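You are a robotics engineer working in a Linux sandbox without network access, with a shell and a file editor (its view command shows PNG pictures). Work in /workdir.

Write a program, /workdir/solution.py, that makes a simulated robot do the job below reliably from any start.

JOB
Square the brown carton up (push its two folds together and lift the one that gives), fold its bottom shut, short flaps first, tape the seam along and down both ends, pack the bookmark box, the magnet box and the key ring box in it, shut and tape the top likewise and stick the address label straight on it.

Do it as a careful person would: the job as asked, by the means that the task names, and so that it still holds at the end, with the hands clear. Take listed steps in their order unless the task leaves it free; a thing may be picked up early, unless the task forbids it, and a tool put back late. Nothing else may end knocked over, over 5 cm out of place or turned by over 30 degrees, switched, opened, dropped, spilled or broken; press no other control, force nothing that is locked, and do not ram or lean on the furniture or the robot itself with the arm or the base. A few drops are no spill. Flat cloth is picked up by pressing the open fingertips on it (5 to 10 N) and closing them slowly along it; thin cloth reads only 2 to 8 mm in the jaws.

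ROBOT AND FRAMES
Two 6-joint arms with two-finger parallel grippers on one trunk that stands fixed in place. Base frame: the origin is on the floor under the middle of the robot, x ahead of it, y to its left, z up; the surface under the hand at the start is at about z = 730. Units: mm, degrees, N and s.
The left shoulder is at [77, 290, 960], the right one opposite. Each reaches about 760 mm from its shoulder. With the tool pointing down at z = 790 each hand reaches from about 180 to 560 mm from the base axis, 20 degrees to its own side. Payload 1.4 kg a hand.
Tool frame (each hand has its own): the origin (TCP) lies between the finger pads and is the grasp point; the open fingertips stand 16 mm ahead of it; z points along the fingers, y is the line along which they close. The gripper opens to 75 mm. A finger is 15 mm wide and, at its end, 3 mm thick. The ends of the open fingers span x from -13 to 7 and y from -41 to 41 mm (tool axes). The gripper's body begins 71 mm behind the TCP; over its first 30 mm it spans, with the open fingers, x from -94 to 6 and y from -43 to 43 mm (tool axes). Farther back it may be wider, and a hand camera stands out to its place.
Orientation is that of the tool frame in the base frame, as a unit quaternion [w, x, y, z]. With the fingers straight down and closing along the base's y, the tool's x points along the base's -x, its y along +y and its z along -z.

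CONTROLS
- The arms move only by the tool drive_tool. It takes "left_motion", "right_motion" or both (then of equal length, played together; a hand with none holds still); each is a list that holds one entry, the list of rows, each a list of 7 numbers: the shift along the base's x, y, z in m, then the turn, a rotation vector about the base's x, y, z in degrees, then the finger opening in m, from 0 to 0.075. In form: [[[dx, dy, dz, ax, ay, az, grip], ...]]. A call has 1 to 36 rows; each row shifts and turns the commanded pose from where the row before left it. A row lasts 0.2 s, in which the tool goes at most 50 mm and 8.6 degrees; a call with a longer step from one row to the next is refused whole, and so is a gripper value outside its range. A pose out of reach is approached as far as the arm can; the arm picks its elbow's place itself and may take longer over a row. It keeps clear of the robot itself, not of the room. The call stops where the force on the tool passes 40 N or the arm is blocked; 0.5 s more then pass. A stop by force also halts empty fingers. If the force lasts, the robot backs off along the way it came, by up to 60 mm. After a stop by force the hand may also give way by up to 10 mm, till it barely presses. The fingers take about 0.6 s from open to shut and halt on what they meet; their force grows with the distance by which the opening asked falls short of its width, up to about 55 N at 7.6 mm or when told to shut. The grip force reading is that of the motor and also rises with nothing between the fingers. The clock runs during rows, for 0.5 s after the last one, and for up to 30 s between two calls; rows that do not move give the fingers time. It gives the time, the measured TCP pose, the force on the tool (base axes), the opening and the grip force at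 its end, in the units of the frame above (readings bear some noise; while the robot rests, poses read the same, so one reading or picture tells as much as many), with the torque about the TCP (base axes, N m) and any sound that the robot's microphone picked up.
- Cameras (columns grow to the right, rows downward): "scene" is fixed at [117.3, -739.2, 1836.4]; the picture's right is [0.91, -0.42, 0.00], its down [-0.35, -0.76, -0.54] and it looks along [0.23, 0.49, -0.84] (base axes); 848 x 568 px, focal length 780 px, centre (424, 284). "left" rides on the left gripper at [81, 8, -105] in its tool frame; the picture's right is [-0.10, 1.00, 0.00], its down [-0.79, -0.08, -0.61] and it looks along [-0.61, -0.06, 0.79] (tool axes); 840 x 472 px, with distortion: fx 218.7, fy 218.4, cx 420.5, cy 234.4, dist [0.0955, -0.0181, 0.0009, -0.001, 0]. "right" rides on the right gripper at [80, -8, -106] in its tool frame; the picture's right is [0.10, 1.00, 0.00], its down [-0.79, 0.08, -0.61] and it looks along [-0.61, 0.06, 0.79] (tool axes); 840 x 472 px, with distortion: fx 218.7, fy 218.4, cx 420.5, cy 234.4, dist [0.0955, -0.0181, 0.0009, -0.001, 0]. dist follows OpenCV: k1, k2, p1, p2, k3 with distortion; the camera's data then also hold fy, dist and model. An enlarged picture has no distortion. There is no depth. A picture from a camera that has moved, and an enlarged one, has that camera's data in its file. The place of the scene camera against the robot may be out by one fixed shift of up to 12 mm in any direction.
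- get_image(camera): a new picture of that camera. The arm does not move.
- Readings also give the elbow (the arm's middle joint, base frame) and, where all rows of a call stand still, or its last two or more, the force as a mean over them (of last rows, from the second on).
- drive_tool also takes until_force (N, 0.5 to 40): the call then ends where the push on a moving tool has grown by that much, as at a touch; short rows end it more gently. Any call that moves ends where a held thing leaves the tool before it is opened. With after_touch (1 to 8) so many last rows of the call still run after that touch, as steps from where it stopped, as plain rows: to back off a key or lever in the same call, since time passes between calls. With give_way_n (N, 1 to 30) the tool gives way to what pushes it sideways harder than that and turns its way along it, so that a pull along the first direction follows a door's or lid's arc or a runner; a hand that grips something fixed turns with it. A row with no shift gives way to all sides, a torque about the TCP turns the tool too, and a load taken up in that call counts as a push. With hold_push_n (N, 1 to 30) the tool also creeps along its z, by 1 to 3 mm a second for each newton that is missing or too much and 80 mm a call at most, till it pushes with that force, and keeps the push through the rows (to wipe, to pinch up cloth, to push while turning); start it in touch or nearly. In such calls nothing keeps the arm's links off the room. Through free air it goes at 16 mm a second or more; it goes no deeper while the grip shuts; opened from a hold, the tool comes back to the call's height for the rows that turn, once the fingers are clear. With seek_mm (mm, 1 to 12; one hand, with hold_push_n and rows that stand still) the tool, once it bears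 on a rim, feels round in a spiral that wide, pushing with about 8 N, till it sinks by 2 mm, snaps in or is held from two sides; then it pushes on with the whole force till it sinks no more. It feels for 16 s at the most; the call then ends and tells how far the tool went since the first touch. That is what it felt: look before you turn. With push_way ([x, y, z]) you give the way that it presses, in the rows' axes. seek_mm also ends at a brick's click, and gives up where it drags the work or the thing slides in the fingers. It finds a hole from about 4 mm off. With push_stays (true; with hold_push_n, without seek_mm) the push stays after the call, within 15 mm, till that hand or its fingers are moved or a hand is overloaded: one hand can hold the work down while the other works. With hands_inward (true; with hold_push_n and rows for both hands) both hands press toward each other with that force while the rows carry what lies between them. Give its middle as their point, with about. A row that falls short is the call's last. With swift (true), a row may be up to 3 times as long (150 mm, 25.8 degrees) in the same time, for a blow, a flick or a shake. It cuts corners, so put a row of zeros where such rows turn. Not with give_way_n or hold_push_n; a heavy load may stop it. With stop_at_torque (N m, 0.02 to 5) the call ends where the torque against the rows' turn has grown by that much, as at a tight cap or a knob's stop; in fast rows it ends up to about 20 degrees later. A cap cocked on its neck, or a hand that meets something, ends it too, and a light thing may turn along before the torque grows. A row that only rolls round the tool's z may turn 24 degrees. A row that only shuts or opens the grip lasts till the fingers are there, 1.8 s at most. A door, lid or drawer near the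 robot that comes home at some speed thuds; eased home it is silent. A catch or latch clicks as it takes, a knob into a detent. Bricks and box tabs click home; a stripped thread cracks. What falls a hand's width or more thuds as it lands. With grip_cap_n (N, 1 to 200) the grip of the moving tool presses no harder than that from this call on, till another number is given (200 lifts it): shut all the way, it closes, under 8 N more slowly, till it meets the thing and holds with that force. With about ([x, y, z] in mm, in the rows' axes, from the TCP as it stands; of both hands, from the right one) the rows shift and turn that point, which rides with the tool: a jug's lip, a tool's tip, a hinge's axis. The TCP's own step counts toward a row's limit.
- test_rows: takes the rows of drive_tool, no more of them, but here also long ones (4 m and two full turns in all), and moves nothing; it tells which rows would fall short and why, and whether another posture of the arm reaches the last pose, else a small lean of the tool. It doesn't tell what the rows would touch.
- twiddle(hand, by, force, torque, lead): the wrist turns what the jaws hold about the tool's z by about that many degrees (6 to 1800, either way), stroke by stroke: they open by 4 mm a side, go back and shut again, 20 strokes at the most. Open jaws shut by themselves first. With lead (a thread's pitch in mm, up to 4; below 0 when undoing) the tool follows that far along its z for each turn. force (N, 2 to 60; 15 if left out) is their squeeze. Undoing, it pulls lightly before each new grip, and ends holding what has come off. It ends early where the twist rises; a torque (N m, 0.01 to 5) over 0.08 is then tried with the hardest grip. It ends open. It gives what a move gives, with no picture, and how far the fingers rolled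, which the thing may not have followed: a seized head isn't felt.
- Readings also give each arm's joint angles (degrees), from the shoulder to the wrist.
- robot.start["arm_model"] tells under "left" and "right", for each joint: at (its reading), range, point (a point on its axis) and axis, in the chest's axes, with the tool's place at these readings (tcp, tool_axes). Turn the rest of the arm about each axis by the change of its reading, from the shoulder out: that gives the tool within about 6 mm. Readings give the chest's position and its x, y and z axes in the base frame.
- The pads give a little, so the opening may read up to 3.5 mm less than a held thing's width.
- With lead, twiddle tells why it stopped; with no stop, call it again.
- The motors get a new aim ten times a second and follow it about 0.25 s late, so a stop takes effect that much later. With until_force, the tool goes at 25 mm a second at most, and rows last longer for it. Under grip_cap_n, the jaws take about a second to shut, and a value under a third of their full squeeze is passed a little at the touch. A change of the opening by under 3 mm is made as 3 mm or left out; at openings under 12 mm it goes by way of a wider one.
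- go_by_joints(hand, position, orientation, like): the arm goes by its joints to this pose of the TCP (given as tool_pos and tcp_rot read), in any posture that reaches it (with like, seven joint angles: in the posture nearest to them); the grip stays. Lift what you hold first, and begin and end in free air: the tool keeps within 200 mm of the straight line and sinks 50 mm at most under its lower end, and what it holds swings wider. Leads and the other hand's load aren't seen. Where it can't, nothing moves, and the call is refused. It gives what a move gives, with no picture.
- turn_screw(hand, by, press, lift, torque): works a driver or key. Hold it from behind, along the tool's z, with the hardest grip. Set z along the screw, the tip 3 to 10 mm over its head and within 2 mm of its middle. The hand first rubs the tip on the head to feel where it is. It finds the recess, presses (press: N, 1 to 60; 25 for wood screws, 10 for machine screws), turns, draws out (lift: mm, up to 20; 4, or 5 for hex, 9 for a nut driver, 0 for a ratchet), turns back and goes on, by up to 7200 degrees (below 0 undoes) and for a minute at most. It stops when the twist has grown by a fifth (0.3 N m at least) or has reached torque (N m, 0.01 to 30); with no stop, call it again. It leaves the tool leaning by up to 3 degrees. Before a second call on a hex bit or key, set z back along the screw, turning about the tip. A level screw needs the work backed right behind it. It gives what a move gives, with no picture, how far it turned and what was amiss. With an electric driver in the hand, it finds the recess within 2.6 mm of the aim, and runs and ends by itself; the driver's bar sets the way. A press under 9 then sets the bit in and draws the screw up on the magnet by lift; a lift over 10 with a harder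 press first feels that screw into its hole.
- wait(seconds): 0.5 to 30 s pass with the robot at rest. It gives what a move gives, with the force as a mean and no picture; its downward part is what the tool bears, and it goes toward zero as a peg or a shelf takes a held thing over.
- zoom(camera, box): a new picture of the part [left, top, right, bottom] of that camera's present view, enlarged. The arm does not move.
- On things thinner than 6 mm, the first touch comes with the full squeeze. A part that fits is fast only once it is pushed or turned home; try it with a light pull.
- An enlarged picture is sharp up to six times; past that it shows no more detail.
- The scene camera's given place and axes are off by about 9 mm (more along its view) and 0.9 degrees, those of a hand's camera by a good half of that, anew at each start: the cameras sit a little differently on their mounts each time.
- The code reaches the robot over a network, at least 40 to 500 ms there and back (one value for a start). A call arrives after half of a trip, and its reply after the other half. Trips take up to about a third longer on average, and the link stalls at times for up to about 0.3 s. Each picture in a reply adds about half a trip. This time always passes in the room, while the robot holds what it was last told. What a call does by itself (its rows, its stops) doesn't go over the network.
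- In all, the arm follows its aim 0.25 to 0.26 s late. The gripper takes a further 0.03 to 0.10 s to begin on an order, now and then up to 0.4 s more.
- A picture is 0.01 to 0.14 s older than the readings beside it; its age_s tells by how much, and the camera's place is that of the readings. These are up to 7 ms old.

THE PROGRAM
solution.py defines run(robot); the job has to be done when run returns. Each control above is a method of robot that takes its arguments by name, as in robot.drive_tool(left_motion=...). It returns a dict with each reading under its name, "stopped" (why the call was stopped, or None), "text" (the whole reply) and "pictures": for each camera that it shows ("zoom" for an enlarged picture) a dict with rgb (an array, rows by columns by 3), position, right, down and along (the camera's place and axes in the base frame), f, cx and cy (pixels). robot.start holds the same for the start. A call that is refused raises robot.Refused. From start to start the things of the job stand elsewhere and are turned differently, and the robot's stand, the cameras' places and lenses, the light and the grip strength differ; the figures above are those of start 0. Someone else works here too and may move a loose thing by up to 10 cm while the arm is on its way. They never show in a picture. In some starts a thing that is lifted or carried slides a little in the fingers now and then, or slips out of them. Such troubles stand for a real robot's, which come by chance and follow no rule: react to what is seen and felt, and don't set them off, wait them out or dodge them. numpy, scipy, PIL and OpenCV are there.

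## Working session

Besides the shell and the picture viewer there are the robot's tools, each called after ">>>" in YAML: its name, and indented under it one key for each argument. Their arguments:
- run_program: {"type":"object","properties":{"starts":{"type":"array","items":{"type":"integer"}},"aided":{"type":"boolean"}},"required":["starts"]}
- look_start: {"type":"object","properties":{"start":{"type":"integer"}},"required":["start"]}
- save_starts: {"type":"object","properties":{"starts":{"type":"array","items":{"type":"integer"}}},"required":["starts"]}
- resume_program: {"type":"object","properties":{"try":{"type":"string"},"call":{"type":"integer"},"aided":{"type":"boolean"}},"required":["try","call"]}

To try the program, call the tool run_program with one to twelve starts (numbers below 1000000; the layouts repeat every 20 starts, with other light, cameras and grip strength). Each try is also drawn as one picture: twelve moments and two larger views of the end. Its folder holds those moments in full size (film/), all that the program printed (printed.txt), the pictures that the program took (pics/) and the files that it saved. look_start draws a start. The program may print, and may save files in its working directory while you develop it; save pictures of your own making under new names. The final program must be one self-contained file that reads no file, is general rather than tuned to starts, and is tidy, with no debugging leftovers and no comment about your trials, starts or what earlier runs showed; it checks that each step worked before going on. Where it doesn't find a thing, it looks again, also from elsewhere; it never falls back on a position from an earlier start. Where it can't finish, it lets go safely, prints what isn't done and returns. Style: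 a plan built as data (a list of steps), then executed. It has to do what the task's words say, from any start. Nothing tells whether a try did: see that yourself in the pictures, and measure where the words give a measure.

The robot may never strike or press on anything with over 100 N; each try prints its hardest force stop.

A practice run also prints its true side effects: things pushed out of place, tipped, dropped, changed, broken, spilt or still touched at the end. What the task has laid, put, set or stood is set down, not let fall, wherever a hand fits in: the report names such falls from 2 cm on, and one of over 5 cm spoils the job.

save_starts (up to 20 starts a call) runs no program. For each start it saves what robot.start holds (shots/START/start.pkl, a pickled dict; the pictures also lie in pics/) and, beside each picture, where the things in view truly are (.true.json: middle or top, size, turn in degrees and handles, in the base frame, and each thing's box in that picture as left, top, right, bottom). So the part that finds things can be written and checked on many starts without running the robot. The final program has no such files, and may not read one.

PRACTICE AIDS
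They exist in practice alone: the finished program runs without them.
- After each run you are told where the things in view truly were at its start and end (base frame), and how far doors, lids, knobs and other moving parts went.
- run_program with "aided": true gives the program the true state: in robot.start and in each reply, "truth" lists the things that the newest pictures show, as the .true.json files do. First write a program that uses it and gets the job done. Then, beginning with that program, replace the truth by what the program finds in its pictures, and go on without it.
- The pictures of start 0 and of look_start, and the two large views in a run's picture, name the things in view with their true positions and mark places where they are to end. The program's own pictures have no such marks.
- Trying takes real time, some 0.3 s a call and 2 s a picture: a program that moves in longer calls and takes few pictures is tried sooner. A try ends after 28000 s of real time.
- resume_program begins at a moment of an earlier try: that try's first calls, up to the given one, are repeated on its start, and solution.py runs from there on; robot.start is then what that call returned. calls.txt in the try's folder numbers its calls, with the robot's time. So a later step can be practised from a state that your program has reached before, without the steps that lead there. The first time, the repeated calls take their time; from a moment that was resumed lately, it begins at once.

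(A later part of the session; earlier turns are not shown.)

```bash
cd /workdir/fin && sed -n '/^class Carton/,$p' d_things.py; cat i_fold.py
```

```text
class Carton(Thing):
    """The carton. Its z points to the end that is worked on, its y to the left along the seam.

    shear is the angle between its walls (90 when square). flaps holds how far the four flaps at
    that end are folded in, under the same for all those at the other end, and taped whether
    the seam at that end is.
    """
    shear: float = 90.0
    flaps: tuple = (0.0, 0.0, 0.0, 0.0)
    under: float = 0.0
    taped: bool = False
    spacing = 16

    @property
    def upright(self):
        return bool(self.rotation[2, 2] > 0.5)

    def flap(self, side):
        return self.flaps[SIDES.index(side)]

    def folded(self, **angles):
        return replace(self, flaps=tuple(angles.get(side, angle) for side, angle in zip(SIDES, self.flaps)))

    def sprung(self):
        """The same carton with nothing holding its flaps down."""
        far, near = (angle * (0.57 if angle > 60 else 1) for angle in (self.flap("far"), self.flap("near")))
        shorts = {side: min(self.flap(side), 68 if far < 25 else 89) for side in HANDS}
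        return replace(self.folded(far=far, near=near, **shorts), taped=False)

    def varied(self, name, amount):
        if name in SIDES:
            fixed = self.taped or (name == "near" and not self.upright)
            return self if fixed else self.folded(**{name: min(self.flap(name) + amount, 100 if name in HANDS else 91)})
        if name == "shear":
            return replace(self, shear=self.shear + amount) if self.upright else self.sheared(self.shear + amount)
        return super().varied(name, amount).resting() if name == "pitch" else super().varied(name, amount)

    def resting(self):
        """The same carton, set down on the table."""
        lowest = (np.reshape(self.edges(), (-1, 3)) @ self.rotation[2]).min()
        return replace(self, centre=at_height(self.centre, TABLE_Z - lowest + 1.7 * (self.under > 45 or not self.upright)))

    def left_fold(self):
        """Of the lying carton: the middle of the fold on its left that lies on the table."""
        return at_height(self.at(0, 110 + 80 * cos_sin(self.shear)[0], 0), TABLE_Z)

    def sheared(self, shear):
        """The lying carton at another shear, with its lower wall where it is."""
        other = replace(self, shear=shear).resting()
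        return replace(other, centre=other.centre + self.left_fold() - other.left_fold())

    def turned_about(self):
        """The same carton, seen with its left and right exchanged."""
        return replace(self, rotation=self.rotation @ rz(180), flaps=self.flaps[2:] + self.flaps[:2])

    def wall(self, side):
        """A wall's middle, its outward normal, the way along it, its half length and half height."""
        c, s = cos_sin(self.shear)
        sign = 1 if side in ("far", "left") else -1
        if side in ("far", "near"):
            return sign * vec(80 * s + 1.7, -80 * c, 0), sign * vec(1, 0, 0), sign * vec(0, 1, 0), 110 + 1.7 * s, 51
        along = vec(-80 * s - 1.7, 80 * c, 0)
        return sign * vec(0, 110 + 1.7 * s, 0), sign * vec(c, s, 0), sign * unit(along), norm(along), 47

    def flap_frame(self, side, angle=None, end=1):
        """The middle of a flap's hinge, and axes: out of the flap, along the hinge, up the flap."""
        middle, out, along, _, height = self.wall(side)
        c, s = cos_sin((self.flap(side) if end > 0 else self.under) if angle is None else angle)
        up = c * end * UP - s * out
        return middle + end * height * UP, np.column_stack([np.cross(along, up), along, up])

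    def on_flap(self, side, angle, reach, along=0.0, lift=0.0):
        """A point of a flap folded by that angle: from its hinge, to its left, and off its outer face."""
        hinge, frame = self.flap_frame(side, angle)
        return self.at(*(hinge + frame @ (lift, along, reach)))

    def parts(self):
        parts = []
        for side in SIDES:
            middle, _, along, half, height = self.wall(side)
            parts.append(block(middle, np.column_stack([np.cross(along, UP), along, UP]), (1.7, half, height)))
            for end in (1, -1):
                hinge, frame = self.flap_frame(side, end=end)
                parts.append(block(hinge + frame[:, 2] * FLAP / 2, frame, (1.7, half - 3.5, FLAP / 2)))
        return parts

    def edges(self):
        edges = []
        for side in SIDES:
            middle, _, along, half, _ = self.wall(side)
            edges.append((middle + half * along - 47 * UP, middle + half * along + 47 * UP))
            for end in (1, -1):
                hinge, frame = self.flap_frame(side, end=end)
                edges += loop(*(hinge + frame @ (0, k * (half - 3.5), reach)
                                for k, reach in ((1, 0), (-1, 0), (-1, FLAP), (1, FLAP))))
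        return edges

    def sharp(self):
        sharp = []
        for side, angle in zip(SIDES, self.flaps):
            sharp.append(self.shear > 25 or side in ("left", "right"))
            for bend, taped in ((angle, self.taped), (self.under, self.under > 45)):
                sharp += [bend > 25, True, not taped and (bend < 88 or side in ("far", "near")), True]
        return np.array(sharp)


# ---------------------------------------------------------------- folding the flaps

SHEAR_PEAK, SHORT_PEAK = 140, 146  # card springs back: so far are the walls and the short flaps bent


def short_pinch(carton, lift=0.0, grip=0.0):
    """Both hands on the short flaps of the upright carton."""
    return {hand: Aim(carton.on_flap(hand, 0, 58, 10 * SIDE[hand]) + lift * UP, leaning(carton.yaw + carton.shear - 90, 30), grip)
            for hand in HANDS}


def over_shorts(carton):
    return {hand: replace(aim.back(50), rotation=ry(-8) @ aim.rotation) for hand, aim in short_pinch(carton, 15, 75.0).items()}


def short_push(carton, angle, lift, up=0):
    """The fingers of both hands on the short flaps. At first their slanting edges bear down too, which steadies the carton."""
    tilt, lean = np.interp(angle, (0, 22, 45, 115, SHORT_PEAK), (8, 19, 30, 30, 22)), np.interp(angle, (22, 60), (20, 12))
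    return {hand: tip_at(carton.on_flap(hand, angle, 60, -6 * SIDE[hand], lift) + up * UP,
                         rz(carton.yaw) @ ry(-lean) @ leaning(-90 * SIDE[hand], tilt)) for hand in HANDS}


def short_moments(carton):
    return [short_push(carton, 0, 40, 45), short_push(carton, 0, 40), short_push(carton, SHORT_PEAK, 3)]


def bent(carton, shear):
    """The carton at another shear, turned so that both hands have an easy reach."""
    return replace(carton, shear=shear).placed(carton.centre, carton.yaw - 0.6 * (shear - 90))


def folding_ease(job, carton, floor):
    moments = [over_shorts(carton), short_pinch(carton), *short_moments(carton)]
    places = [carton] + [bent(carton, SHEAR_PEAK)] * (carton.under < 45)
    return carton_ease(job, moments + [short_pinch(place, 8) for place in places[1:]], places, floor)


def folding_place(job):
    square = replace(job.carton, shear=90.0)
    spots = nearest_first(both_ways(20, 4), both_ways(25, 3), both_ways(8, 2))
    return choose((square.placed(vec(380 + x, -80 + y, 0), yaw) for x, y, yaw in spots),
                  lambda place, floor: folding_ease(job, place, floor), "fold the short flaps", enough=20)


def carry(job, target, peak=None):
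    """Takes the upright carton to the target by its short flaps, on the way bending it to a peak shear."""
    rig = job.rig
    bring_in_reach(job, target, lambda carton: [over_shorts(carton), short_pinch(carton)])
    job.approach(CARTON, over_shorts(job.carton), ["shear", *SIDES])
    rig.settle(*HANDS)
    rig.move(short_pinch(job.carton, 0, 75.0), speed=15)
    rig.grip(HANDS, 0.0)
    way = [job.carton, *between(job.carton, target, 2)]
    if peak:
        way += [bent(target, shear) for shear in (90 + (peak - 90) * share for share in (0.5, 1, 0.5))] + [target]
    rig.move(*(short_pinch(place, 8) for place in way), speed=15)
    rig.move(short_pinch(target), speed=5)
    job.carton = target
    rig.grip(HANDS, 70.0)
    rig.move(over_shorts(target), loose=True)
    if not job.glance(CARTON, HANDS, SIDES, {"shear": 18}):
        job.find(CARTON, LEFT, SIDES, {"shear": 30})


def set_square(job):
    """Sets the upright carton before the robot, bending it until it stays square."""
    peak = SHEAR_PEAK
    for _ in range(3):
        carry(job, folding_place(job), peak)
        if abs(job.carton.shear - 90) < 5:
            return
        peak = SHEAR_PEAK if job.carton.shear < 90 else 165 - job.carton.shear
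    raise Trouble("the carton does not stay square")


def fold_shorts(job):
    """Folds both short flaps in, so far that they stay nearly flat."""
    rig, job.sealed = job.rig, False
    if abs(job.carton.shear - 90) > 8:
        set_square(job)
    bring_in_reach(job, folding_place(job), short_moments)
    job.approach(CARTON, short_push(job.carton, 0, 40, 45), ["shear", *SIDES])
    carton = job.carton
    rig.settle(*HANDS)
    rig.move(short_push(carton, 0, 40), short_push(carton, 0, 20))
    rig.move(*(short_push(carton, angle, 3) for angle in (10, 22, 35)), speed=8, loose=True)
    job.carton = carton.folded(left=35, right=35)
    if not job.glance(CARTON, HANDS, ["shear", *SIDES]) or abs(job.carton.shear - 90) > 12:
        rig.move(short_push(carton, 0, 40), short_push(carton, 0, 40, 45), loose=True)
        job.carton = carton
        raise Trouble("the carton gives way instead of its flaps")
    rig.move(*(short_push(carton, angle, 3) for angle in np.linspace(45, SHORT_PEAK, 9)), speed=8, loose=True)
    rig.move(short_push(carton, 90, 5), short_push(carton, 70, 5), short_push(carton, 70, 5, 75), speed=10, loose=True)
    job.carton = carton.folded(left=72, right=72)
    if not job.glance(CARTON, HANDS, ["shear", *SIDES]):
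        job.find(CARTON, LEFT, ["shear", "far", "near"], {"left": 72, "right": 72})
    if min(map(job.carton.flap, HANDS)) < 55:
        raise Trouble("the short flaps have not stayed in")


def long_pinch(carton, side, angle, grip=0.0, lift=0.0):
    """The left hand on the left end of a long flap; on the far one it lies low, to pass beside the near one."""
    sign, tilt = (1, 76 if carton.under < 45 else 70) if side == "far" else (-1, 58)
    return Aim(carton.on_flap(side, angle, 58, 88 * sign, lift), carton.rotation @ ry(-sign * angle) @ leaning(-90, tilt), grip)


def far_peak(carton):
    """How far the left hand can take the far flap."""
    return 70 if carton.under < 45 else 62


def shorts_hold(carton, up=0, aside=0):
    """The open right hand with a fingertip on each short flap."""
    middle, back = FLAP / 2 * (cos_sin(carton.flap(RIGHT))[1] - cos_sin(carton.flap(LEFT))[1]), 0.15 * max(0, up - 40)
    return tip_at(carton.at(-35 - back, middle + aside, 42 + up), carton.rotation @ leaning(0, 15 + 0.75 * back), 75.0)


def far_press(carton, angle, lift, force=0.0):
    """The right fingertips on the far flap, near its right end, which leaves room for the left hand."""
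    c, s = cos_sin(angle)
    rotation = carton.rotation @ ry(-np.interp(angle, (70, 90), (22, 14))) @ leaning(-90)
    return tip_at(carton.on_flap("far", angle, 56, -80, lift), rotation).pushing(carton.rotation @ (-force * c, 0, -force * s))


def near_press(carton, angle, lift, force=0.0):
    """The left hand with one fingertip on the near flap; when that is flat, the other is on the far flap."""
    c, s = cos_sin(angle)
    aim = tip_at(carton.on_flap("near", angle, 66, -72, lift) + 22 * carton.rotation[:, 0], carton.rotation @ leaning(-90, 40), 40.0)
    return aim.pushing(carton.rotation @ (force * c, 0, -force * s))


def long_moments(carton):
    peak = far_peak(carton)
    pinches = [long_pinch(carton, side, angle, 30.0).back(back) for side, angle, back in
               (("far", 0, 0), ("far", peak, 0), ("far", peak, 55), ("near", 0, 70), ("near", 68, 0), ("near", 38, 55))]
    others = [shorts_hold(carton, 125), shorts_hold(carton), far_press(carton, peak, 5).up(65), far_press(carton, 90, 2)]
    return [{LEFT: aim} for aim in pinches + [near_press(carton, 36, 20).up(45)]] + [{RIGHT: aim} for aim in others]


def pinch_long(job, side, leeway=18):
    rig = job.rig
    job.approach(CARTON, {LEFT: long_pinch(job.carton, side, job.carton.flap(side), 50.0).back(70)}, SIDES, leeway)
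    aim = long_pinch(job.carton, side, job.carton.flap(side), 50.0)
    rig.move({LEFT: aim.back(55)})
    rig.settle(LEFT)
    rig.move({LEFT: aim}, speed=15)
    rig.grip([LEFT], 0.0)
    if rig[LEFT].gap() < 1.5:
        raise Trouble(f"the {side} flap is not between the fingers")


def bend_long(job, carton, side, *angles):
    least = job.carton.flap(side)
    job.rig.move(*({LEFT: long_pinch(carton, side, max(angle, least))} for angle in angles), turn=5)
    job.carton = job.carton.folded(**{side: angles[-1]})


def leave_long(job, opening):
    job.rig.grip([LEFT], opening)
    job.rig.move({LEFT: job.rig[LEFT].aim.back(55)}, loose=True)


def draw_by_far_flap(job, place):
    bring_in_reach(job, place, lambda carton: [{LEFT: long_pinch(carton, "far", carton.flap("far")).back(back)} for back in (0, 70)])
    job.park(RIGHT)
    pinch_long(job, "far")
    way = between(job.carton, place, 5)
    job.rig.move(*({LEFT: long_pinch(stage, "far", job.carton.flap("far"))} for stage in way), speed=12, turn=4)
    job.carton = job.carton.placed(place.centre, place.yaw)


def cover_shorts(job, place):
    """Gets the far flap over the short ones, on which it jams unless the right hand keeps both of them flat."""
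    rig = job.rig
    rig.travel({RIGHT: shorts_hold(job.carton, 125)})
    job.glance(CARTON, HANDS, ["shear", "left", "right"])
    for aside in (0, 5, -5):
        if rig[LEFT].gap() < 1.5:
            raise Trouble("the far flap has slipped from the fingers")
        rig.move({RIGHT: shorts_hold(job.carton, 60)}, loose=True)
        job.glance(CARTON, [RIGHT], ["left", "right"])
        rig.move({RIGHT: shorts_hold(job.carton, 40, aside)})
        rig.settle(RIGHT)
        rig.move({RIGHT: shorts_hold(job.carton, 0, aside)}, speed=10)
        upright = rig[LEFT].aim
        rig.move(*({LEFT: long_pinch(place, "far", max(angle, job.carton.flap("far")))} for angle in (10, 20, 30, 40)), turn=5)
        if rig[LEFT].gap() < 5.5:
            return
        rig.move({LEFT: long_pinch(place, "far", 20)}, {LEFT: upright}, turn=5, loose=True)
    raise Trouble("the far flap jams on a short one")


def bend_far(job, place):
    """Draws the carton to its place and bends the far flap, until the right hand can take it over."""
    rig, peak = job.rig, far_peak(place)
    draw_by_far_flap(job, place)
    cover_shorts(job, place)
    carton = job.carton
    rig.move({RIGHT: shorts_hold(carton, 115)}, {LEFT: long_pinch(place, "far", 54)},
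             {LEFT: long_pinch(place, "far", peak), RIGHT: far_press(carton, peak, 5).up(65)},
             {RIGHT: far_press(carton, peak, 5).up(10)}, loose=True)
    rig.move({RIGHT: far_press(carton, peak, 2)}, {RIGHT: far_press(carton, peak, 2, 4)}, speed=5, loose=True)
    rig.grip([LEFT], 22.0)
    opened = [long_pinch(place, "far", peak, 22 + 2 * lift, lift) for lift in (5, 10)]
    rig.move(*({LEFT: aim} for aim in (*opened, opened[-1].back(50))), loose=True)
    job.carton = carton.folded(far=peak, left=88, right=88)


def catch_far(job):
    """Brings the right hand onto a far flap that has been bent before."""
    if taping_ease(job, job.carton, 2) <= 2:
        draw_by_far_flap(job, taping_place(job))
        leave_long(job, 30.0)
    job.park(LEFT)
    job.approach(CARTON, {RIGHT: far_press(job.carton, job.carton.flap("far"), 5).up(60)}, ["far", "near"])
    job.rig.settle(RIGHT)
    job.rig.move({RIGHT: far_press(job.carton, job.carton.flap("far"), 5).up(10)})


def press_far(job):
    rig, carton = job.rig, job.carton
    way = [far_press(carton, angle, 2, np.interp(angle, (55, 68, 90), (0, 4, 7))) for angle in np.linspace(carton.flap("far"), 90, 5)]
    rig.move(*({RIGHT: aim} for aim in (*way[1:], far_press(carton, 90, 2, 12))), speed=8)
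    job.carton = carton.folded(far=90, left=90, right=90)
    if rig[RIGHT].here().point[2] > carton.at(0, 0, 62)[2]:
        raise Trouble("the far flap does not go down")


def bend_near(job):
    pinch_long(job, "near", leeway=35)
    bend_long(job, job.carton, "near", 10, 20, 30, 42, 54, 68, 54, 38)
    leave_long(job, 34.0)
    job.carton = job.carton.folded(near=30)


def press_near(job):
    """Presses the near flap down. The left hand takes over both long flaps."""
    rig = job.rig
    first = max(36, job.carton.flap("near"))
    job.approach(CARTON, {LEFT: near_press(job.carton, first, 20).up(45)}, ["near"], leeway=35)
    carton = job.carton
    rig.move({LEFT: near_press(carton, first, 20).up(15)})
    rig.settle(LEFT)
    way = [near_press(carton, angle, 2, np.interp(angle, (36, 90), (0, 6))) for angle in np.linspace(first, 90, 5)]
    rig.move(*({LEFT: aim} for aim in way), speed=8, loose=True)
    for force in (9, 12):
        rig[LEFT].correct(0.9, UP)
        rig.move({LEFT: near_press(carton, 90, 4, force)}, speed=4, loose=True)
    job.carton = carton.folded(near=90)
    across, _, height = (rig[LEFT].here().point - rig[LEFT].aim.point) @ carton.rotation
    if abs(across) > 12 or height > 8:
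        raise Trouble("the near flap does not go down")
    rig.move({RIGHT: rig[RIGHT].aim.up(3)}, {RIGHT: rig[RIGHT].aim.up(70)}, speed=12)


def fold_longs(job):
    """Folds both long flaps down where the carton can be taped, and keeps the left hand on them."""
    if job.carton.flap("far") > 40:
        catch_far(job)
    else:
        bend_far(job, taping_place(job))
    press_far(job)
    if job.carton.flap("near") < 25:
        bend_near(job)
    press_near(job)
    job.rig.travel({RIGHT: shorts_hold(job.carton, 125).moved(job.carton.rotation @ (-20, -120, 0))})
    if not job.glance(CARTON, HANDS, ["shear", "far", "near"]) or min(job.carton.flap("far"), job.carton.flap("near")) < 78:
        raise Trouble("the long flaps are not held down")
    job.holding = True
```

```bash
cd /workdir/dev && W=200 ./T 103_start88 7 | head -70; python3 sf.py 103_start85:101 103_start85:102
```

```text
== 7 fold the bottom's long flaps
  see carton p52 m0.81/1200 [377,-79,861] y-3 err[-6,-6,0]~6 sh89 fl[0,67,10,67] 
#231 pinch_long/m L[463,42,976] F[-2,0,-1] g50 
#234 pinch_long/m L[462,-11,965] F[-1,0,1] g50 
#235 pinch_long/g L[463,-12,964] F[1,0,0] g3 c[378,-70,862] w87 b:70,70,-1,0
#236 draw_by_far_flap/m L[416,9,966] F[1,0,1] g3 c[408,-92,862] w87 b:70,70,-1,0
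#237 cover_shorts/t R[375,-136,1028] F[0,0,-1] g75 
  see carton p54 m0.66/2128 [408,-97,861] y47 err[0,-6,-1]~2 sh87 fl[0,66,10,73] 
#240 cover_shorts/m R[380,-124,965] F[0,-1,0] g75 
  see carton p55 m0.62/1184 [408,-96,861] y47 err[0,-5,-1]~1 sh87 fl[0,66,10,74] 
#242 cover_shorts/m R[382,-121,946] F[0,0,0] g75 
#244 cover_shorts/m R[383,-121,905] F[-1,0,2] g75 c[408,-91,862] w88 b:95,96,-1,0
#245 cover_shorts/m L[392,-13,955] F[1,0,4] g3 c[407,-91,862] w88 b:95,95,-1,37
#246 bend_far/m L[381,-25,934] F[-1,1,2] g3 R[491,-132,943] F[3,1,0] g0 c[407,-90,863] w88 b:87,89,-1,68
#247 bend_far/m R[491,-132,932] F[1,0,9] g0 d[-6,-7,-10] c[407,-89,861] w88 b:88,89,-1,69
#248 bend_far/g L[381,-22,932] F[-1,0,1] g22 c[407,-89,861] w88 b:88,89,-1,70
#249 bend_far/m L[340,3,942] F[1,-1,-1] g42 c[407,-90,861] w88 b:88,89,-1,71
#250 press_far/m R[487,-135,909] F[-1,1,14] g0 d[-5,-12,-15] c[407,-90,861] w88 b:90,90,-1,90
  see carton p56 m0.80/1152 [411,-98,861] y48 err[3,-8,0]~2 sh87 fl[89,100,20,100] 
#253 pinch_long/m L[278,-53,984] F[0,0,0] g50 
#256 pinch_long/m L[301,-109,976] F[-6,6,8] g50 d[6,14,-18] c[417,-111,861] w92 b:90,90,0,90
#257 pinch_long/g L[306,-98,961] F[1,-1,0] g0 c[419,-114,861] w92 b:90,90,-1,90
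PRINT Trying to fold the bottom's long flaps: the near flap is not between the fingers.
#258 free_hands:3446 
#259 back_off/m L[280,-63,1035] F[0,0,0] g25 
#260 back_off/m R[492,-142,1011] F[-1,0,-2] g25 c[400,-130,861] w92 b:89,86,-1,52
  see carton p57 m0.75/1280 [383,-157,861] y56 err[-17,-27,0]~1 sh93 fl[51,89,21,89] REJECTED
  see carton p58 m0.84/3968 [397,-134,861] y57 err[-3,-4,0]~0 sh93 fl[50,82,2,85] 
  see carton p59 m0.86/1424 [398,-129,861] y56 err[-2,0,0]~1 sh93 fl[50,81,5,84] 
#269 pinch_long/m L[306,-29,954] F[-1,0,0] g50 
#272 pinch_long/m L[357,-50,946] F[-1,1,0] g50 
#273 pinch_long/g L[358,-51,945] F[-2,2,0] g3 c[400,-128,861] w92 b:89,85,-1,50
#274 draw_by_far_flap/m L[386,-19,946] F[-1,-2,0] g3 c[413,-102,862] w92 b:89,86,-1,50
#275 leave_long/g L[387,-18,946] F[-1,0,0] g30 c[413,-104,861] w92 b:89,86,-1,50
#276 leave_long/m L[341,11,955] F[1,-2,-1] g30 
  see carton p60 m0.82/944 [414,-104,861] y45 err[1,-1,0]~2 sh93 fl[51,81,0,84] 
#283 catch_far/m R[495,-131,958] F[1,0,1] g0 
#284 press_far/m R[483,-141,910] F[-2,0,15] g0 d[-4,-11,-15] c[412,-104,861] w92 b:90,90,-1,90
  see carton p61 m0.83/1248 [416,-109,861] y46 err[4,-5,0]~1 sh93 fl[91,85,0,88] 
#287 pinch_long/m L[271,-87,987] F[-1,1,0] g50 
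#290 pinch_long/m L[308,-115,955] F[-1,2,0] g50 
#291 pinch_long/g L[307,-116,956] F[0,2,2] g2 c[412,-104,861] w92 b:90,90,0,90
#292 bend_long/m L[327,-99,948] F[-2,2,0] g2 c[415,-102,862] w92 b:90,90,38,90
#293 leave_long/g L[329,-98,948] F[-1,1,-1] g34 c[414,-102,861] w92 b:90,90,30,90
#294 leave_long/m L[309,-53,971] F[1,-1,0] g34 c[414,-102,861] w92 b:90,90,30,90
  see carton p62 m0.85/1312 [418,-109,861] y46 err[3,-6,0]~0 sh93 fl[91,85,31,88] 
#297 press_near/m L[341,-89,991] F[1,-2,1] g40 
#300 press_near/m L[370,-60,914] F[-4,3,16] g40 d[-6,13,-16] c[414,-102,861] w92 b:90,90,90,90
#301 press_near/m L[371,-58,914] F[-2,0,14] g40 d[-11,21,-19] c[415,-102,861] w92 b:90,90,90,90
#302 press_near/m L[371,-56,912] F[-4,1,17] g40 d[-15,27,-24] c[415,-102,861] w92 b:90,90,90,90
#303 press_near/m R[486,-139,983] F[-3,-1,0] g0 c[416,-101,861] w92 b:90,90,90,90
#304 fold_longs/t R[457,-242,1027] F[1,0,1] g75 
  see carton p64 m0.59/3600 [418,-108,861] y46 err[2,-7,0]~1 sh92 fl[91,85,90,88] 
== 7 done call 306 cpu 9
```

View /workdir/w/a.png

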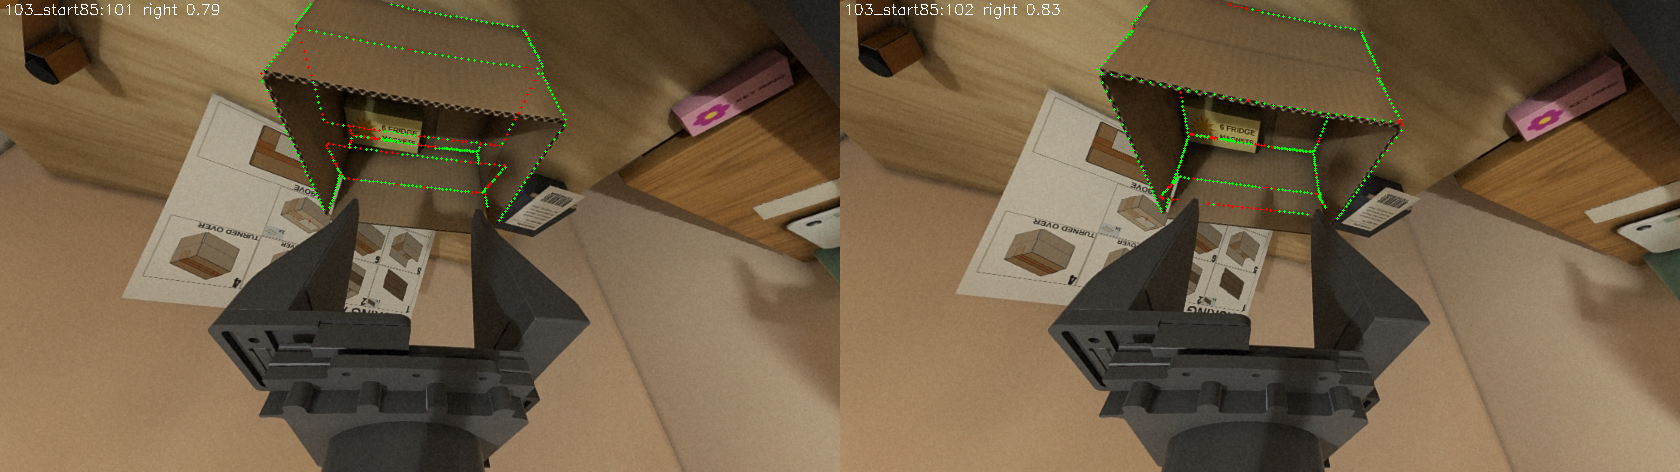

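```bash
cd /workdir/fin && grep -n "flaps=\|folded(\|turned_about\|Carton(" h_open.py j_tape.py k_turn.py l_pack.py m_label.py e_find.py; cat k_turn.py
```

```text
h_open.py:232:    upright = Carton(vec(0, 0, 0), np.eye(3), shear).resting()
j_tape.py:97:    job.carton = replace(carton.folded(**dict.fromkeys(SIDES, 90)), taped=True)
k_turn.py:81:    return Carton(tipped(carton, 90).centre, rz(carton.yaw + 180) @ ry(-90), under=90.0).resting()
k_turn.py:112:    upright = Carton(vec(0, 0, 0), np.eye(3), under=carton.under).resting()
k_turn.py:185:        job.carton = job.carton.turned_about()
e_find.py:279:                carton = locate(carton.folded(**{side: 42}), views, others, {side: 48}).thing
e_find.py:285:    carton = Carton(vec(400, -240, 0), ry(-90), FLAT_SHEAR).resting()


# ---------------------------------------------------------------- turning the carton over

def best_tool(job, usual, moments, floor=-math.inf, enough=12):
    """Of the tool orientations round a usual heading, tilt and roll: the one that suits the moments, and the margin."""
    tools = (leaning(*np.add(usual, change)) for change in nearest_first(both_ways(20, 2), both_ways(10, 1), both_ways(30, 1)))
    return best(tools, lambda tool, low: job.rig.ease(moments(tool), [CARTON], max(low, floor)), enough)


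def steering_tip(carton, hand, tool, off, along, up=0, force=0):
    """The fingertips on a long wall: off its middle they turn the carton."""
    aim = tip_at(carton.at(SIDE[hand] * (86.4 + off), SIDE[hand] * along, 15 + up), tool)
    return aim.pushing(-SIDE[hand] * force * carton.rotation[:, 0])


def lever(carton, target):
    """How far off the walls' middles the fingertips begin."""
    turn = wrap(target.yaw - carton.yaw)
    return math.copysign(70, turn) * (abs(turn) > 3)


def steering_tools(job, target, floor=-math.inf):
    def moments(hand, tool):
        return [{hand: steering_tip(job.carton, hand, tool, 25, first, 60)},
                *({hand: steering_tip(place, hand, tool, 0, along), "at": place} for place, along in
                  ((job.carton, first), (turned, first), (turned, 0), (target, 0)))]
    turned, first = job.carton.placed(job.carton.centre, target.yaw), lever(job.carton, target)
    return {hand: best_tool(job, usual, partial(moments, hand), floor) for hand, usual in ((LEFT, (-100, 50, -150)), (RIGHT, (80, 40, 150)))}


def steer(job, target):
    """Turns the upright carton between two fingertips, then slides it between them."""
    rig, tools, first = job.rig, steering_tools(job, target), lever(job.carton, target)

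    def tips(place, off=0, up=0, along=first, force=0):
        return {hand: steering_tip(place, hand, tools[hand][0], off, along, up, force) for hand in HANDS}

    job.approach(CARTON, tips(job.carton, 25, 60))
    rig.move(tips(job.carton, 25))
    rig.settle(*HANDS)
    turned = job.carton.placed(job.carton.centre, target.yaw)
    if first:
        rig.move(*(tips(place) for place in [job.carton, *between(job.carton, turned, 4)]), speed=8)
        rig.move(tips(turned, 14), tips(turned, 14, 0, 0), speed=15)
    rig.move(tips(turned, -3, 0, 0, 3), speed=8)
    rig.move(tips(target, -3, 0, 0, 3), speed=8)
    rig.move(tips(target, 4, 0, 0), speed=3)
    job.carton = target
    rig.move(tips(target, 25, 0, 0), tips(target, 25, 60, 0))
    if not job.glance(CARTON, HANDS, spans={"x": 21, "y": 21, "yaw": 12}):
        job.find(CARTON, RIGHT)


def bring_in_reach(job, target, moments):
    """Steers a carton that has strayed toward a target, until the hands can do these moments of work on it."""
    for _ in range(4):
        if job.rig.ease(moments(job.carton), [CARTON]) > -3:
            return
        steer(job, between(job.carton, job.carton.placed(target.centre, target.yaw), 1 + int(abs(wrap(target.yaw - job.carton.yaw)) / 35))[0])


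def turning_spot(job, target):
    """The nearest place where the carton meets nothing as it is turned, and then slid to the target."""
    def score(place, floor):
        turned = place.placed(place.centre, target.yaw)
        return min(job.space(stage, CARTON, overhang=25) for stage in between(place, turned, 6) + between(turned, target, 6))

    shifts = nearest_first(both_ways(12, 4) + [-60, -72], both_ways(20, 3))
    return best((job.carton.placed(job.carton.centre + (x, y, 0), job.carton.yaw) for x, y in shifts), score, min(18, score(target, 0) - 1))[0]


def tipped(carton, angle):
    """The carton, standing on its flaps, tipped about the lower edge of the near one."""
    rotation = carton.rotation @ ry(-angle)
    return replace(carton, centre=carton.at(-83.4, 0, -131) + rotation @ (83.4, 0, 131), rotation=rotation)


def lying(carton):
    """The carton once it has been tipped onto its near wall, with its open end as the one to be worked on."""
    return Carton(tipped(carton, 90).centre, rz(carton.yaw + 180) @ ry(-90), under=90.0).resting()


def tipping_push(carton, tool, angle, off=0):
    return tip_at(tipped(carton, angle).at(86.4 + off, 0, 37), tool)


def foot_stop(carton, tool, off=0):
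    return tip_at(carton.at(-88.4 - off, 0, -123), tool)


def receiver(carton, angle, back=0):
    """The right fingers under the upper edge of the near wall."""
    rotation = sideways(carton.yaw - 15, np.interp(angle, (70, 85), (15, 30)), 1)
    point = tipped(carton, angle).at(-83.4, 0, 53) + (22 - back) * rotation[:, 2] - 6 * UP
    return tip_at(at_height(point, max(point[2], TABLE_Z + 7)), rotation)


def tipping_tools(job, carton, floor=-math.inf):
    def pushes(tool):
        return [{LEFT: tipping_push(carton, tool, angle), "at": tipped(carton, angle)} for angle in (0, 20, 40)]

    def stops(tool):
        return [{RIGHT: foot_stop(carton, tool), "at": tipped(carton, 20)}, {RIGHT: foot_stop(carton, tool, 40).up(60)},
                *({RIGHT: foot_stop(carton, tool, 20).back(70).toward(receiver(carton, 44, 40), share)} for share in (0, 0.3, 0.5, 0.7))]

    return {LEFT: best_tool(job, (-80, 50, -90), pushes, floor), RIGHT: best_tool(job, (60, 60, 90), stops, floor)}


def packing_stands(carton):
    spots = nearest_first(both_ways(20, 2) + [-60, -80], both_ways(20, 2), both_ways(10, 1))
    upright = Carton(vec(0, 0, 0), np.eye(3), under=carton.under).resting()
    return [upright.placed(vec(400 + x, -200 + y, 0), yaw - 165) for x, y, yaw in spots]


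def second_raisings(job, carton, count=12):
    stands = [stand for stand in packing_stands(carton) if job.space(stand, CARTON) > 25][:count]
    pinches = nearest_first((-30, 0, -60), (30, 45, 15), (20, 28, 35))
    return (raising(carton, stand, along, skew, dip, -1) for stand in stands for along, skew, dip in pinches)


def turning_ease(job, carton, floor):
    moments = [{RIGHT: receiver(carton, angle, back)} for angle, back in ((44, 40), (44, 0), (70, 0), (85, 0), (85, 45))]
    least = carton_ease(job, moments, [tipped(carton, angle) for angle in (0, 45, 90)], floor)
    for tools in (tipping_tools, steering_tools):
        if least > floor:
            least = min(least, *(margin for _, margin in tools(job, carton, floor).values()))
    if least > floor:
        ways = second_raisings(job, lying(carton), 1)
        least = min(least, best(ways, lambda way, low: raising_ease(job, way, max(low, floor)), least)[1])
    return least


def sure_turning_ease(job, carton, floor):
    """The same, allowing for a carton that ends a few degrees off."""
    least = math.inf
    for off, grace in ((0, 0), (-3, 5), (3, 5)):
        least = min(least, grace + turning_ease(job, carton.varied("yaw", off), floor - grace)) if least > floor else least
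    return least


def set_sideways(job):
    """Turns the carton until it can be tipped to the right."""
    job.find(CARTON, RIGHT)
    spots = nearest_first(both_ways(15, 2) + [-45, -60, -75], both_ways(20, 2), both_ways(6, 1) + [12, 18])
    target = choose((job.carton.placed(vec(400 + x, -50 + y, 0), 78 + yaw) for x, y, yaw in spots),
                    partial(sure_turning_ease, job), "turn the carton over", enough=10, least=-6)
    needed, spot = min(3, turning_ease(job, target, -5) - 5), turning_spot(job, target)
    if lever(job.carton, target) and displacement(job.carton, spot) > 1:
        steer(job, spot)
    for _ in range(3):
        if displacement(job.carton, target) < 32 and turning_ease(job, job.carton, needed) > needed:
            return
        steer(job, target)


def tip_over(job):
    """Tips the carton with the left hand and lowers it onto its side with the right."""
    if not job.carton.upright:
        return
    rig = job.rig
    (push_tool, _), (stop_tool, _) = tipping_tools(job, job.carton).values()
    job.approach(CARTON, {LEFT: tipping_push(job.carton, push_tool, 0, 25), RIGHT: foot_stop(job.carton, stop_tool, 40).up(60)})
    carton = job.carton
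    push, stop = partial(tipping_push, carton, push_tool), partial(foot_stop, carton, stop_tool)
    rig.move({LEFT: push(0, 20), RIGHT: stop(20).up(6)})
    rig.settle(*HANDS)
    rig.move({RIGHT: stop()}, speed=8)
    rig.move(*({LEFT: push(angle)} for angle in range(0, 21, 5)), speed=6)
    rig.move({RIGHT: stop(20).back(70)}, {RIGHT: receiver(carton, 44, 40)})
    rig.settle(RIGHT)
    rig.move({RIGHT: receiver(carton, 44)}, speed=15)
    rig.move(*({LEFT: push(angle)} for angle in range(25, 41, 5)), speed=6)
    rig.move({LEFT: push(40, 30)})
    rig.move(*({RIGHT: receiver(carton, angle)} for angle in range(50, 86, 5)), speed=8)
    rig.move({RIGHT: receiver(carton, 85, 45)}, speed=5)
    job.carton = lying(carton)
    rig.move({RIGHT: rig[RIGHT].aim.up(100)})
    job.find(CARTON, LEFT, SIDES, {"x": 21, "y": 21, "yaw": 12})


def stand_on_bottom(job):
    if not job.carton.upright:
        raise_carton(job, LEFT, partial(second_raisings, job))
        job.carton = job.carton.turned_about()
    job.park(LEFT)
    job.find(CARTON, RIGHT, SIDES, {"x": 21, "y": 21, "yaw": 12})
```

```bash
cd /workdir/dev && python3 - <<'E'
from ed import sub
sub('d','''    that end are folded in, under the same for all those at the other end, and taped whether
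    the seam at that end is.
''','''    that end are folded in, under the same for all those at the other end, and taped whether
    the seam at that end is. Flaps that are not among the creased ones stand nearly straight.
''')
sub('d','''    taped: bool = False
    spacing = 16
''','''    taped: bool = False
    creased: frozenset = frozenset()
    spacing = 16
''')
sub('d','''    def sprung(self):''','''    def creasing(self, *sides):
        return replace(self, creased=self.creased.union(sides))

    def sprung(self):''')
sub('d','''            return self if fixed else self.folded(**{name: min(self.flap(name) + amount, 100 if name in HANDS else 91)})''',
'''            most = 4 if name not in self.creased else 100 if name in HANDS else 91
            return self if fixed else self.folded(**{name: float(np.clip(self.flap(name) + amount, -10, most))})''')
sub('e','''            if side not in HANDS or carton.flap("far") < 25:''','''            if side in carton.creased and (side not in HANDS or carton.flap("far") < 25):''')
sub('i','''    carton = job.carton
    rig.settle(*HANDS)
    rig.move(short_push(carton, 0, 40), short_push(carton, 0, 20))''','''    carton = job.carton = job.carton.creasing(*HANDS)
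    rig.settle(*HANDS)
    rig.move(short_push(carton, 0, 40), short_push(carton, 0, 20))''')
sub('i','''        upright = rig[LEFT].aim
        rig.move(''','''        upright, job.carton = rig[LEFT].aim, job.carton.creasing("far")
        rig.move(''')
sub('i','''def bend_long(job, carton, side, *angles):
    least = job.carton.flap(side)
    job.rig.move(*({LEFT: long_pinch(carton, side, max(angle, least))} for angle in angles), turn=5)
    job.carton = job.carton.folded(**{side: angles[-1]})


''','')
sub('i','''    bend_long(job, job.carton, "near", 10, 20, 30, 42, 54, 68, 54, 38)
    leave_long(job, 34.0)
    job.carton = job.carton.folded(near=30)''','''    carton, job.carton = job.carton, job.carton.creasing("near").folded(near=30)
    job.rig.move(*({LEFT: long_pinch(carton, "near", max(angle, carton.flap("near")))} for angle in (10, 20, 30, 42, 54, 68, 54, 38)), turn=5)
    leave_long(job, 34.0)''')
E
grep -n "bend_long" ../fin/*.py *.py; cat ../fin/j_tape.py
```

```text
e3.py:106:    bend_long(job, place, "far", 10, 20, 30, 42)
e3.py:137:    bend_long(job, job.carton, "near", 10, 20, 30, 42, 54, 68, 54, 38)


# ---------------------------------------------------------------- taping

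GUN_UPRIGHT = rz(-90) @ np.array([[0, 1, 0], [0, 0, -1], [-1, 0, 0]])
GUN_IN_HAND = Gun(vec(0, 0, 0), np.eye(3)).seen_from(gun_aim(Gun(vec(0, 0, 0), np.eye(3)), WORKING_GRASP))
Stop = namedtuple("Stop", "along height pitch against force", defaults=(None, 0.0))
Stop.__doc__ = "A place of the gun's roller along the seam and over the top, the gun's pitch, and what it bears on."
RIGHT_END, TOP, LEFT_END = (0, 1, 0), (0, 0, -1), (0, -1, 0)
BESIDE = Stop(-200, 30, 5)
SET_ON = [Stop(-165, -30, 5), Stop(-150, -42, 2), Stop(-135, -42, 2)]
UP_THE_END = [Stop(-128, -42, 2, RIGHT_END), *(Stop(-125, height, 2, RIGHT_END, 7) for height in (-42, -26, -10))]
OVER_THE_EDGE = [Stop(-125, height, min(5 + 2 * height, 28), RIGHT_END, 3.5) for height in range(0, 31, 5)]
FIRST_HALF = [Stop(along, 11.5, pitch, TOP, 7) for along, pitch in ((-85, 28), (-55, 21), (-25, 14), (2, 10))]
SECOND_HALF = [Stop(along, 11.5, pitch, TOP, 7) for along, pitch in ((30, 17), (58, 28), (82, 39), (100, 48))]
DOWN_THE_END = [Stop(116, 11.5, 50, TOP, 5), Stop(138, 11.5, 50, TOP, 4), Stop(138, -2, 50), Stop(135, -14, 50),
                *(Stop(125, height, 50, LEFT_END, 5 - 0.09 * height) for height in (-14, -28, -44)), Stop(140, -44, 50, LEFT_END)]
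TEAR_OFF = [Stop(along, -42, pitch) for along, pitch in
            ((160, 45), (175, 35), (190, 25), (200, 20), (210, 15), (220, 10), (230, 10), (240, 10))] + [Stop(240, 40, 10)]


def roller_aim(held, carton, stop):
    """The aim that brings the gun, as it lies in the hand, to a stop."""
    rotation = carton.rotation @ GUN_UPRIGHT @ rz(stop.pitch)
    gun = Gun(carton.at(0, stop.along, 52.7 + stop.height) - rotation @ GUN_ROLLER, rotation)
    return replace(held.aim_for(gun), at=held.at(*GUN_ROLLER), push=stop.force * carton.rotation @ (stop.against or NO_PUSH))


def anchor(carton, along, up=0, out=0):
    """The left fingertips on the far flap, where they keep the carton from sliding, or above it."""
    aim = tip_at(carton.at(56 + 55 * out, along + (30 - along) * out, 55.7 + up), carton.rotation @ leaning(-120, 60))
    return aim if up else aim.pushing(carton.rotation @ (0, 1.5, -18))


def best_anchor(job, held, carton, floor=-math.inf):
    """How far along the carton the left hand leaves room for the right to tape the left end, and the margin."""
    def score(along, low):
        moments = [{LEFT: anchor(carton, along, up), RIGHT: roller_aim(held, carton, DOWN_THE_END[k]), "cargo": {RIGHT: held}}
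                   for up, k in ((0, 1), (0, 3), (70, -1))]
        return job.rig.ease(moments, [CARTON, GUN], max(low, floor))
    return best((-15, 20, 60), score, 18)


def taping_moments(carton):
    stops = (BESIDE, SET_ON[1], UP_THE_END[-1], SECOND_HALF[-1], *TEAR_OFF[-2:])
    return ([{RIGHT: roller_aim(GUN_IN_HAND, carton, stop), "cargo": {RIGHT: GUN_IN_HAND}} for stop in stops]
            + [{LEFT: aim} for aim in (near_press(carton, 90, 5), anchor(carton, 0, 37, 1))])


def taping_ease(job, carton, floor):
    least = carton_ease(job, long_moments(carton), between(job.carton, carton, 2), floor)
    if least > floor:
        least = min(least, job.rig.ease(taping_moments(carton), [CARTON, GUN], floor))
    return min(least, best_anchor(job, GUN_IN_HAND, carton, floor)[1]) if least > floor else least


def taping_place(job):
    spots = nearest_first(both_ways(15, 3) + [-60, -70, -80], both_ways(20, 3) + [-80, -100], both_ways(5, 2) + [-15, -20])
    return choose((job.carton.placed(vec(410 + x, -100 + y, 0), 46 + yaw) for x, y, yaw in spots),
                  partial(taping_ease, job), "tape the carton", enough=16)


def roll(job, stops):
    """Takes the gun through the stops, at each making up for what it is off, except against the carton."""
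    arm = job.rig[RIGHT]
    for stop in stops:
        job.rig.move({RIGHT: roller_aim(arm.cargo, job.carton, stop)}, speed=8, turn=4)
        if norm(arm.here().point - arm.aim.point) > 28:
            raise Trouble("the tape gun has caught on something")
        arm.correct(0.7, job.carton.rotation @ (stop.against or NO_PUSH))


def climb(job):
    """Raises the roller, which bears on the right end, until it rolls over the edge onto the top."""
    arm = job.rig[RIGHT]
    for stop in OVER_THE_EDGE:
        job.rig.move({RIGHT: roller_aim(arm.cargo, job.carton, stop)}, speed=6, turn=3)
        if (arm.here().point - arm.aim.point) @ job.carton.rotation[:, 1] > 14:
            return
    raise Trouble("the tape gun's roller does not get over the edge")


def lay_tape(job):
    """Runs one strip up the right end, along the seam and down the left end, and tears it off."""
    rig, carton = job.rig, job.carton
    steady = partial(anchor, carton, best_anchor(job, rig[RIGHT].cargo, carton)[0])
    job.holding = False
    rig.move({LEFT: rig[LEFT].aim.pushing(carton.rotation @ (0, -2, -15))})
    rig.heard.clear()
    roll(job, SET_ON + UP_THE_END)
    climb(job)
    roll(job, FIRST_HALF)
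    if "rip" not in rig.heard:
        roll(job, [Stop(-10, 35, 12), Stop(-90, 50, 20)])
        job.holding = True
        raise Trouble("no tape is heard to come off the roll")
    job.carton = replace(carton.folded(**dict.fromkeys(SIDES, 90)), taped=True)
    clear = rig[LEFT].aim.moved(carton.rotation @ (6, 4, 25))
    rig.move({LEFT: rig[LEFT].aim.up(0)}, speed=4, loose=True)
    rig.move({LEFT: clear}, {LEFT: clear.moved(carton.rotation @ (64, 16, 20))}, {LEFT: steady(37, 1)}, loose=True)
    roll(job, SECOND_HALF)
    rig.move({LEFT: steady(27)}, {LEFT: steady(3)})
    rig.move({LEFT: steady()}, speed=5)
    roll(job, DOWN_THE_END)
    rig.move({LEFT: steady(70)})
    job.park(LEFT)
    job.sealed = "snap" not in rig.heard
    roll(job, TEAR_OFF)


def view_ends(job):
    """Looks at the carton from both ends of its seam, and gives the two views."""
    carton, views = job.carton, []
    for hand, eye, target in ((LEFT, (-20, 240, 220), (0, 90, 20)), (RIGHT, (-160, -250, 130), (60, -150, 0))):
        job.park(OTHER[hand])
        views.append(job.view_from(hand, carton.at(*eye), carton.at(*target)))
    if not job.accept(CARTON, locate(carton, views, job.screens(CARTON), {"x": 21, "y": 21, "yaw": 12}, ["shear"])):
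        job.find(CARTON, RIGHT, afresh=True)
        if displacement(carton, job.carton) > 30:
            raise Moved("the carton has moved")
    return views


def hold_flaps(job):
    """Brings the left hand back onto the long flaps, whether a faulty strip keeps them down or not."""
    view_ends(job)
    if not job.carton.taped:
        return fold_longs(job)
    bring_in_reach(job, taping_place(job), taping_moments)
    job.park(RIGHT)
    job.rig.travel({LEFT: near_press(job.carton, 90, 80)})
    job.rig.move({LEFT: near_press(job.carton, 90, 20)})
    job.rig.settle(LEFT)
    job.rig.move({LEFT: near_press(job.carton, 90, 4)}, {LEFT: near_press(job.carton, 90, 4, 12)}, speed=4)
    job.holding = True


def tape(job):
    rig = job.rig
    if not job.sealed:
        if not job.holding:
            hold_flaps(job)
        ready_gun(job)
        pick_gun(job, WORKING_GRASP)
        rig.move({RIGHT: rig[RIGHT].aim.up(80)}, speed=15)
        rig.travel({RIGHT: roller_aim(rig[RIGHT].cargo, job.carton, BESIDE)}, speed=30)
        rig.settle(RIGHT)
        job.sight_load(RIGHT, HANDS)
        lay_tape(job)
        put_back(job, RIGHT)


def bare(carton, views, face, spots):
    """How many of the spots on a face are seen to look no different from the card on either side of them."""
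    points = np.array([[carton.at(*spot) + across * carton.rotation[:, 0] for spot in spots] for across in (7, -7, 45, -45)])
    contrast = np.full(len(spots), -np.inf)
    for view in views:
        colours, valid = view.sample(view.colours(), points)
        valid = valid.all(0) & (unit(view.centre - points[0]) @ carton.rotation @ face < -0.2)
        difference = np.linalg.norm((colours[:2] - colours[2:].mean(0)) * (0.25, 1, 0.4), axis=-1).min(0)
        contrast[valid] = np.maximum(contrast, difference)[valid]
    return int((np.isfinite(contrast) & (contrast < 0.04)).sum())


def check_tape(job):
    """Looks at the strip. Where part of it is missing, the seam is taped again."""
    tape(job)
    views = view_ends(job)
    faces = {"top": (TOP, [(0, along, 52.7) for along in range(-96, 97, 6)]),
             **{f"{hand} end": (face, [(0, 113.4 * SIDE[hand], height) for height in range(40, 15, -4)])
                for hand, face in ((LEFT, LEFT_END), (RIGHT, RIGHT_END))}}
    missing = [name for name, face in faces.items() if bare(job.carton, views, *face) > 1]
    if missing or not job.carton.taped:
        job.sealed = False
        raise Trouble(f"tape is missing on the {' and the '.join(missing or ['flaps'])}")
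```

```bash
cd /workdir/dev && ./bld && cat ends.py | head -20; python3 ends.py 103; (timeout 300 python3 dry4.py 300 301 302 303 & timeout 300 python3 dry4.py 304 305 306 307; wait)
```

```text
"""ends.py RUN:FROMPIC ... : rectified end walls in all later views"""
from off import *
ims=[]
for a in sys.argv[1:]:
    r,p0=a.split(':'); got=[]
    for f in sorted(glob.glob(rundir(r)+'/fit*')):
        p=int(f[-7:-4]); d=obj(r,f'fit{p:03d}')
        if p<int(p0) or d['name']!=CARTON or d['fit'].match<.62: continue
        c=d['fit'].thing
        for v in shots(r,[p-1,p]):
            for s in (1,-1):
                P=np.array([[c.at(x,113.4*s,z) for x in range(-90,91,1)] for z in range(70,-71,-1)])
                face=unit(v.centre-P[70,90])@c.rotation[:,1]*s; im,ok=v.sample(v.rgb,P)
                if face>.15 and ok.mean()>.6:
                    im=np.clip(im*(130/np.median(im[...,0])),0,255).astype('u1'); cv2.putText(im,f'{r[9:]} p{v.number}{v.hand[0]} {s} {face:.1f}',(3,12),0,.4,(255,255,255)); got.append(im)
    ims+=got
save(tile(ims,8))
300 L0 FAIL 1 2s CRASH AttributeError("'NoView' object has no attribute 'sample'") approach:1777 glance:1762 locate:1705 lacks_colour:1497
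304 L4 FAIL 1 3s CRASH AttributeError("'NoView' object has no attribute 'sample'") approach:1777 glance:1762 locate:1705 lacks_colour:1497
301 L1 FAIL 1 2s CRASH AttributeError("'NoView' object has no attribute 'sample'") approach:1777 glance:1762 locate:1705 lacks_colour:1497
305 L5 FAIL 1 2s CRASH AttributeError("'NoView' object has no attribute 'sample'") approach:1777 glance:1762 locate:1705 lacks_colour:1497
302 L2 FAIL 1 2s CRASH AttributeError("'NoView' object has no attribute 'sample'") approach:1777 glance:1762 locate:1705 lacks_colour:1497
306 L6 FAIL 1 3s CRASH AttributeError("'NoView' object has no attribute 'sample'") approach:1777 glance:1762 locate:1705 lacks_colour:1497
303 L3 FAIL 1 3s CRASH AttributeError("'NoView' object has no attribute 'sample'") approach:1777 glance:1762 locate:1705 lacks_colour:1497
307 L7 FAIL 1 2s CRASH AttributeError("'NoView' object has no attribute 'sample'") approach:1777 glance:1762 locate:1705 lacks_colour:1497Traceback (most recent call last):
  File "/workdir/dev/ends.py", line 5, in <module>
    r,p0=a.split(':'); got=[]
    ^^^^
ValueError: not enough values to unpack (expected 2, got 1)
```

View /workdir/w/a.png

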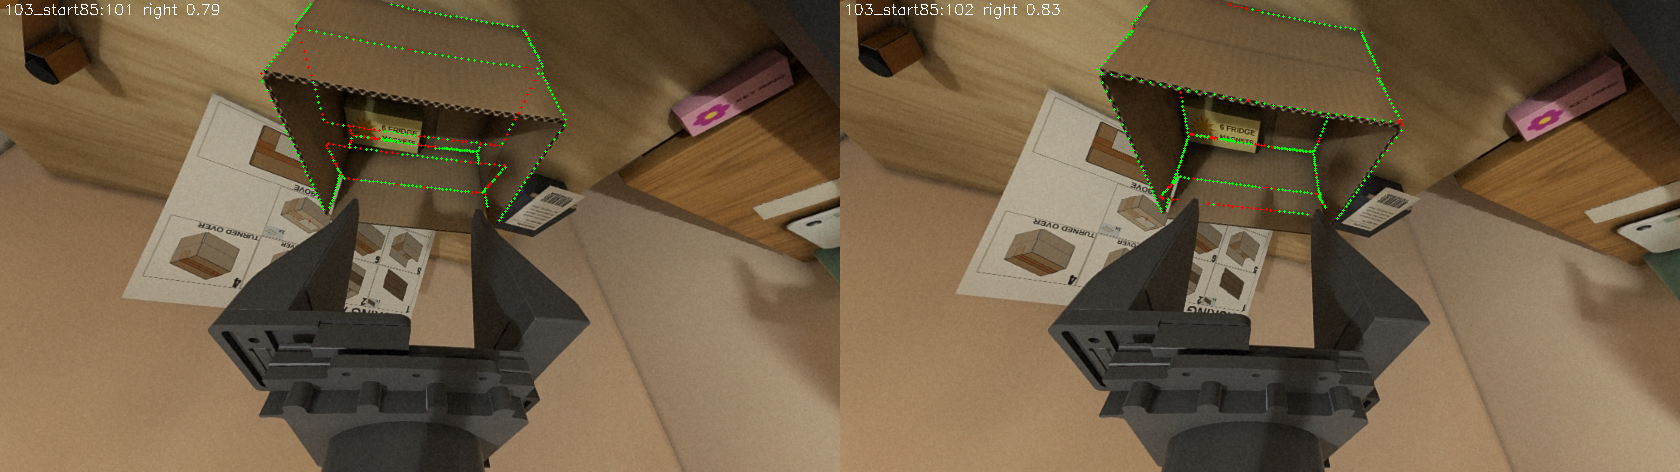

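```bash
cd /workdir/dev && grep -n "NoView" dry*.py | head; sed -i 's/^class NoView/mod.lacks_colour=lambda *a: False\nclass NoView/' $(grep -l "^class NoView" dry*.py); (timeout 300 python3 dry4.py 300 301 302 303 & timeout 300 python3 dry4.py 304 305 306 307; wait)
```

```text
dry3.py:47:class NoView:
dry3.py:49:mod.View=NoView; mod.locate=lambda t,*a,**k: Fit(t,1,1000); mod.refine=mod.locate; Job.accept=mod._accept; Job.sight_load=mod._sight; Rig.settle=lambda *a:None
300 clean
304 clean
305 clean
306 clean
301 clean
302 clean
307 clean
303 clean
```

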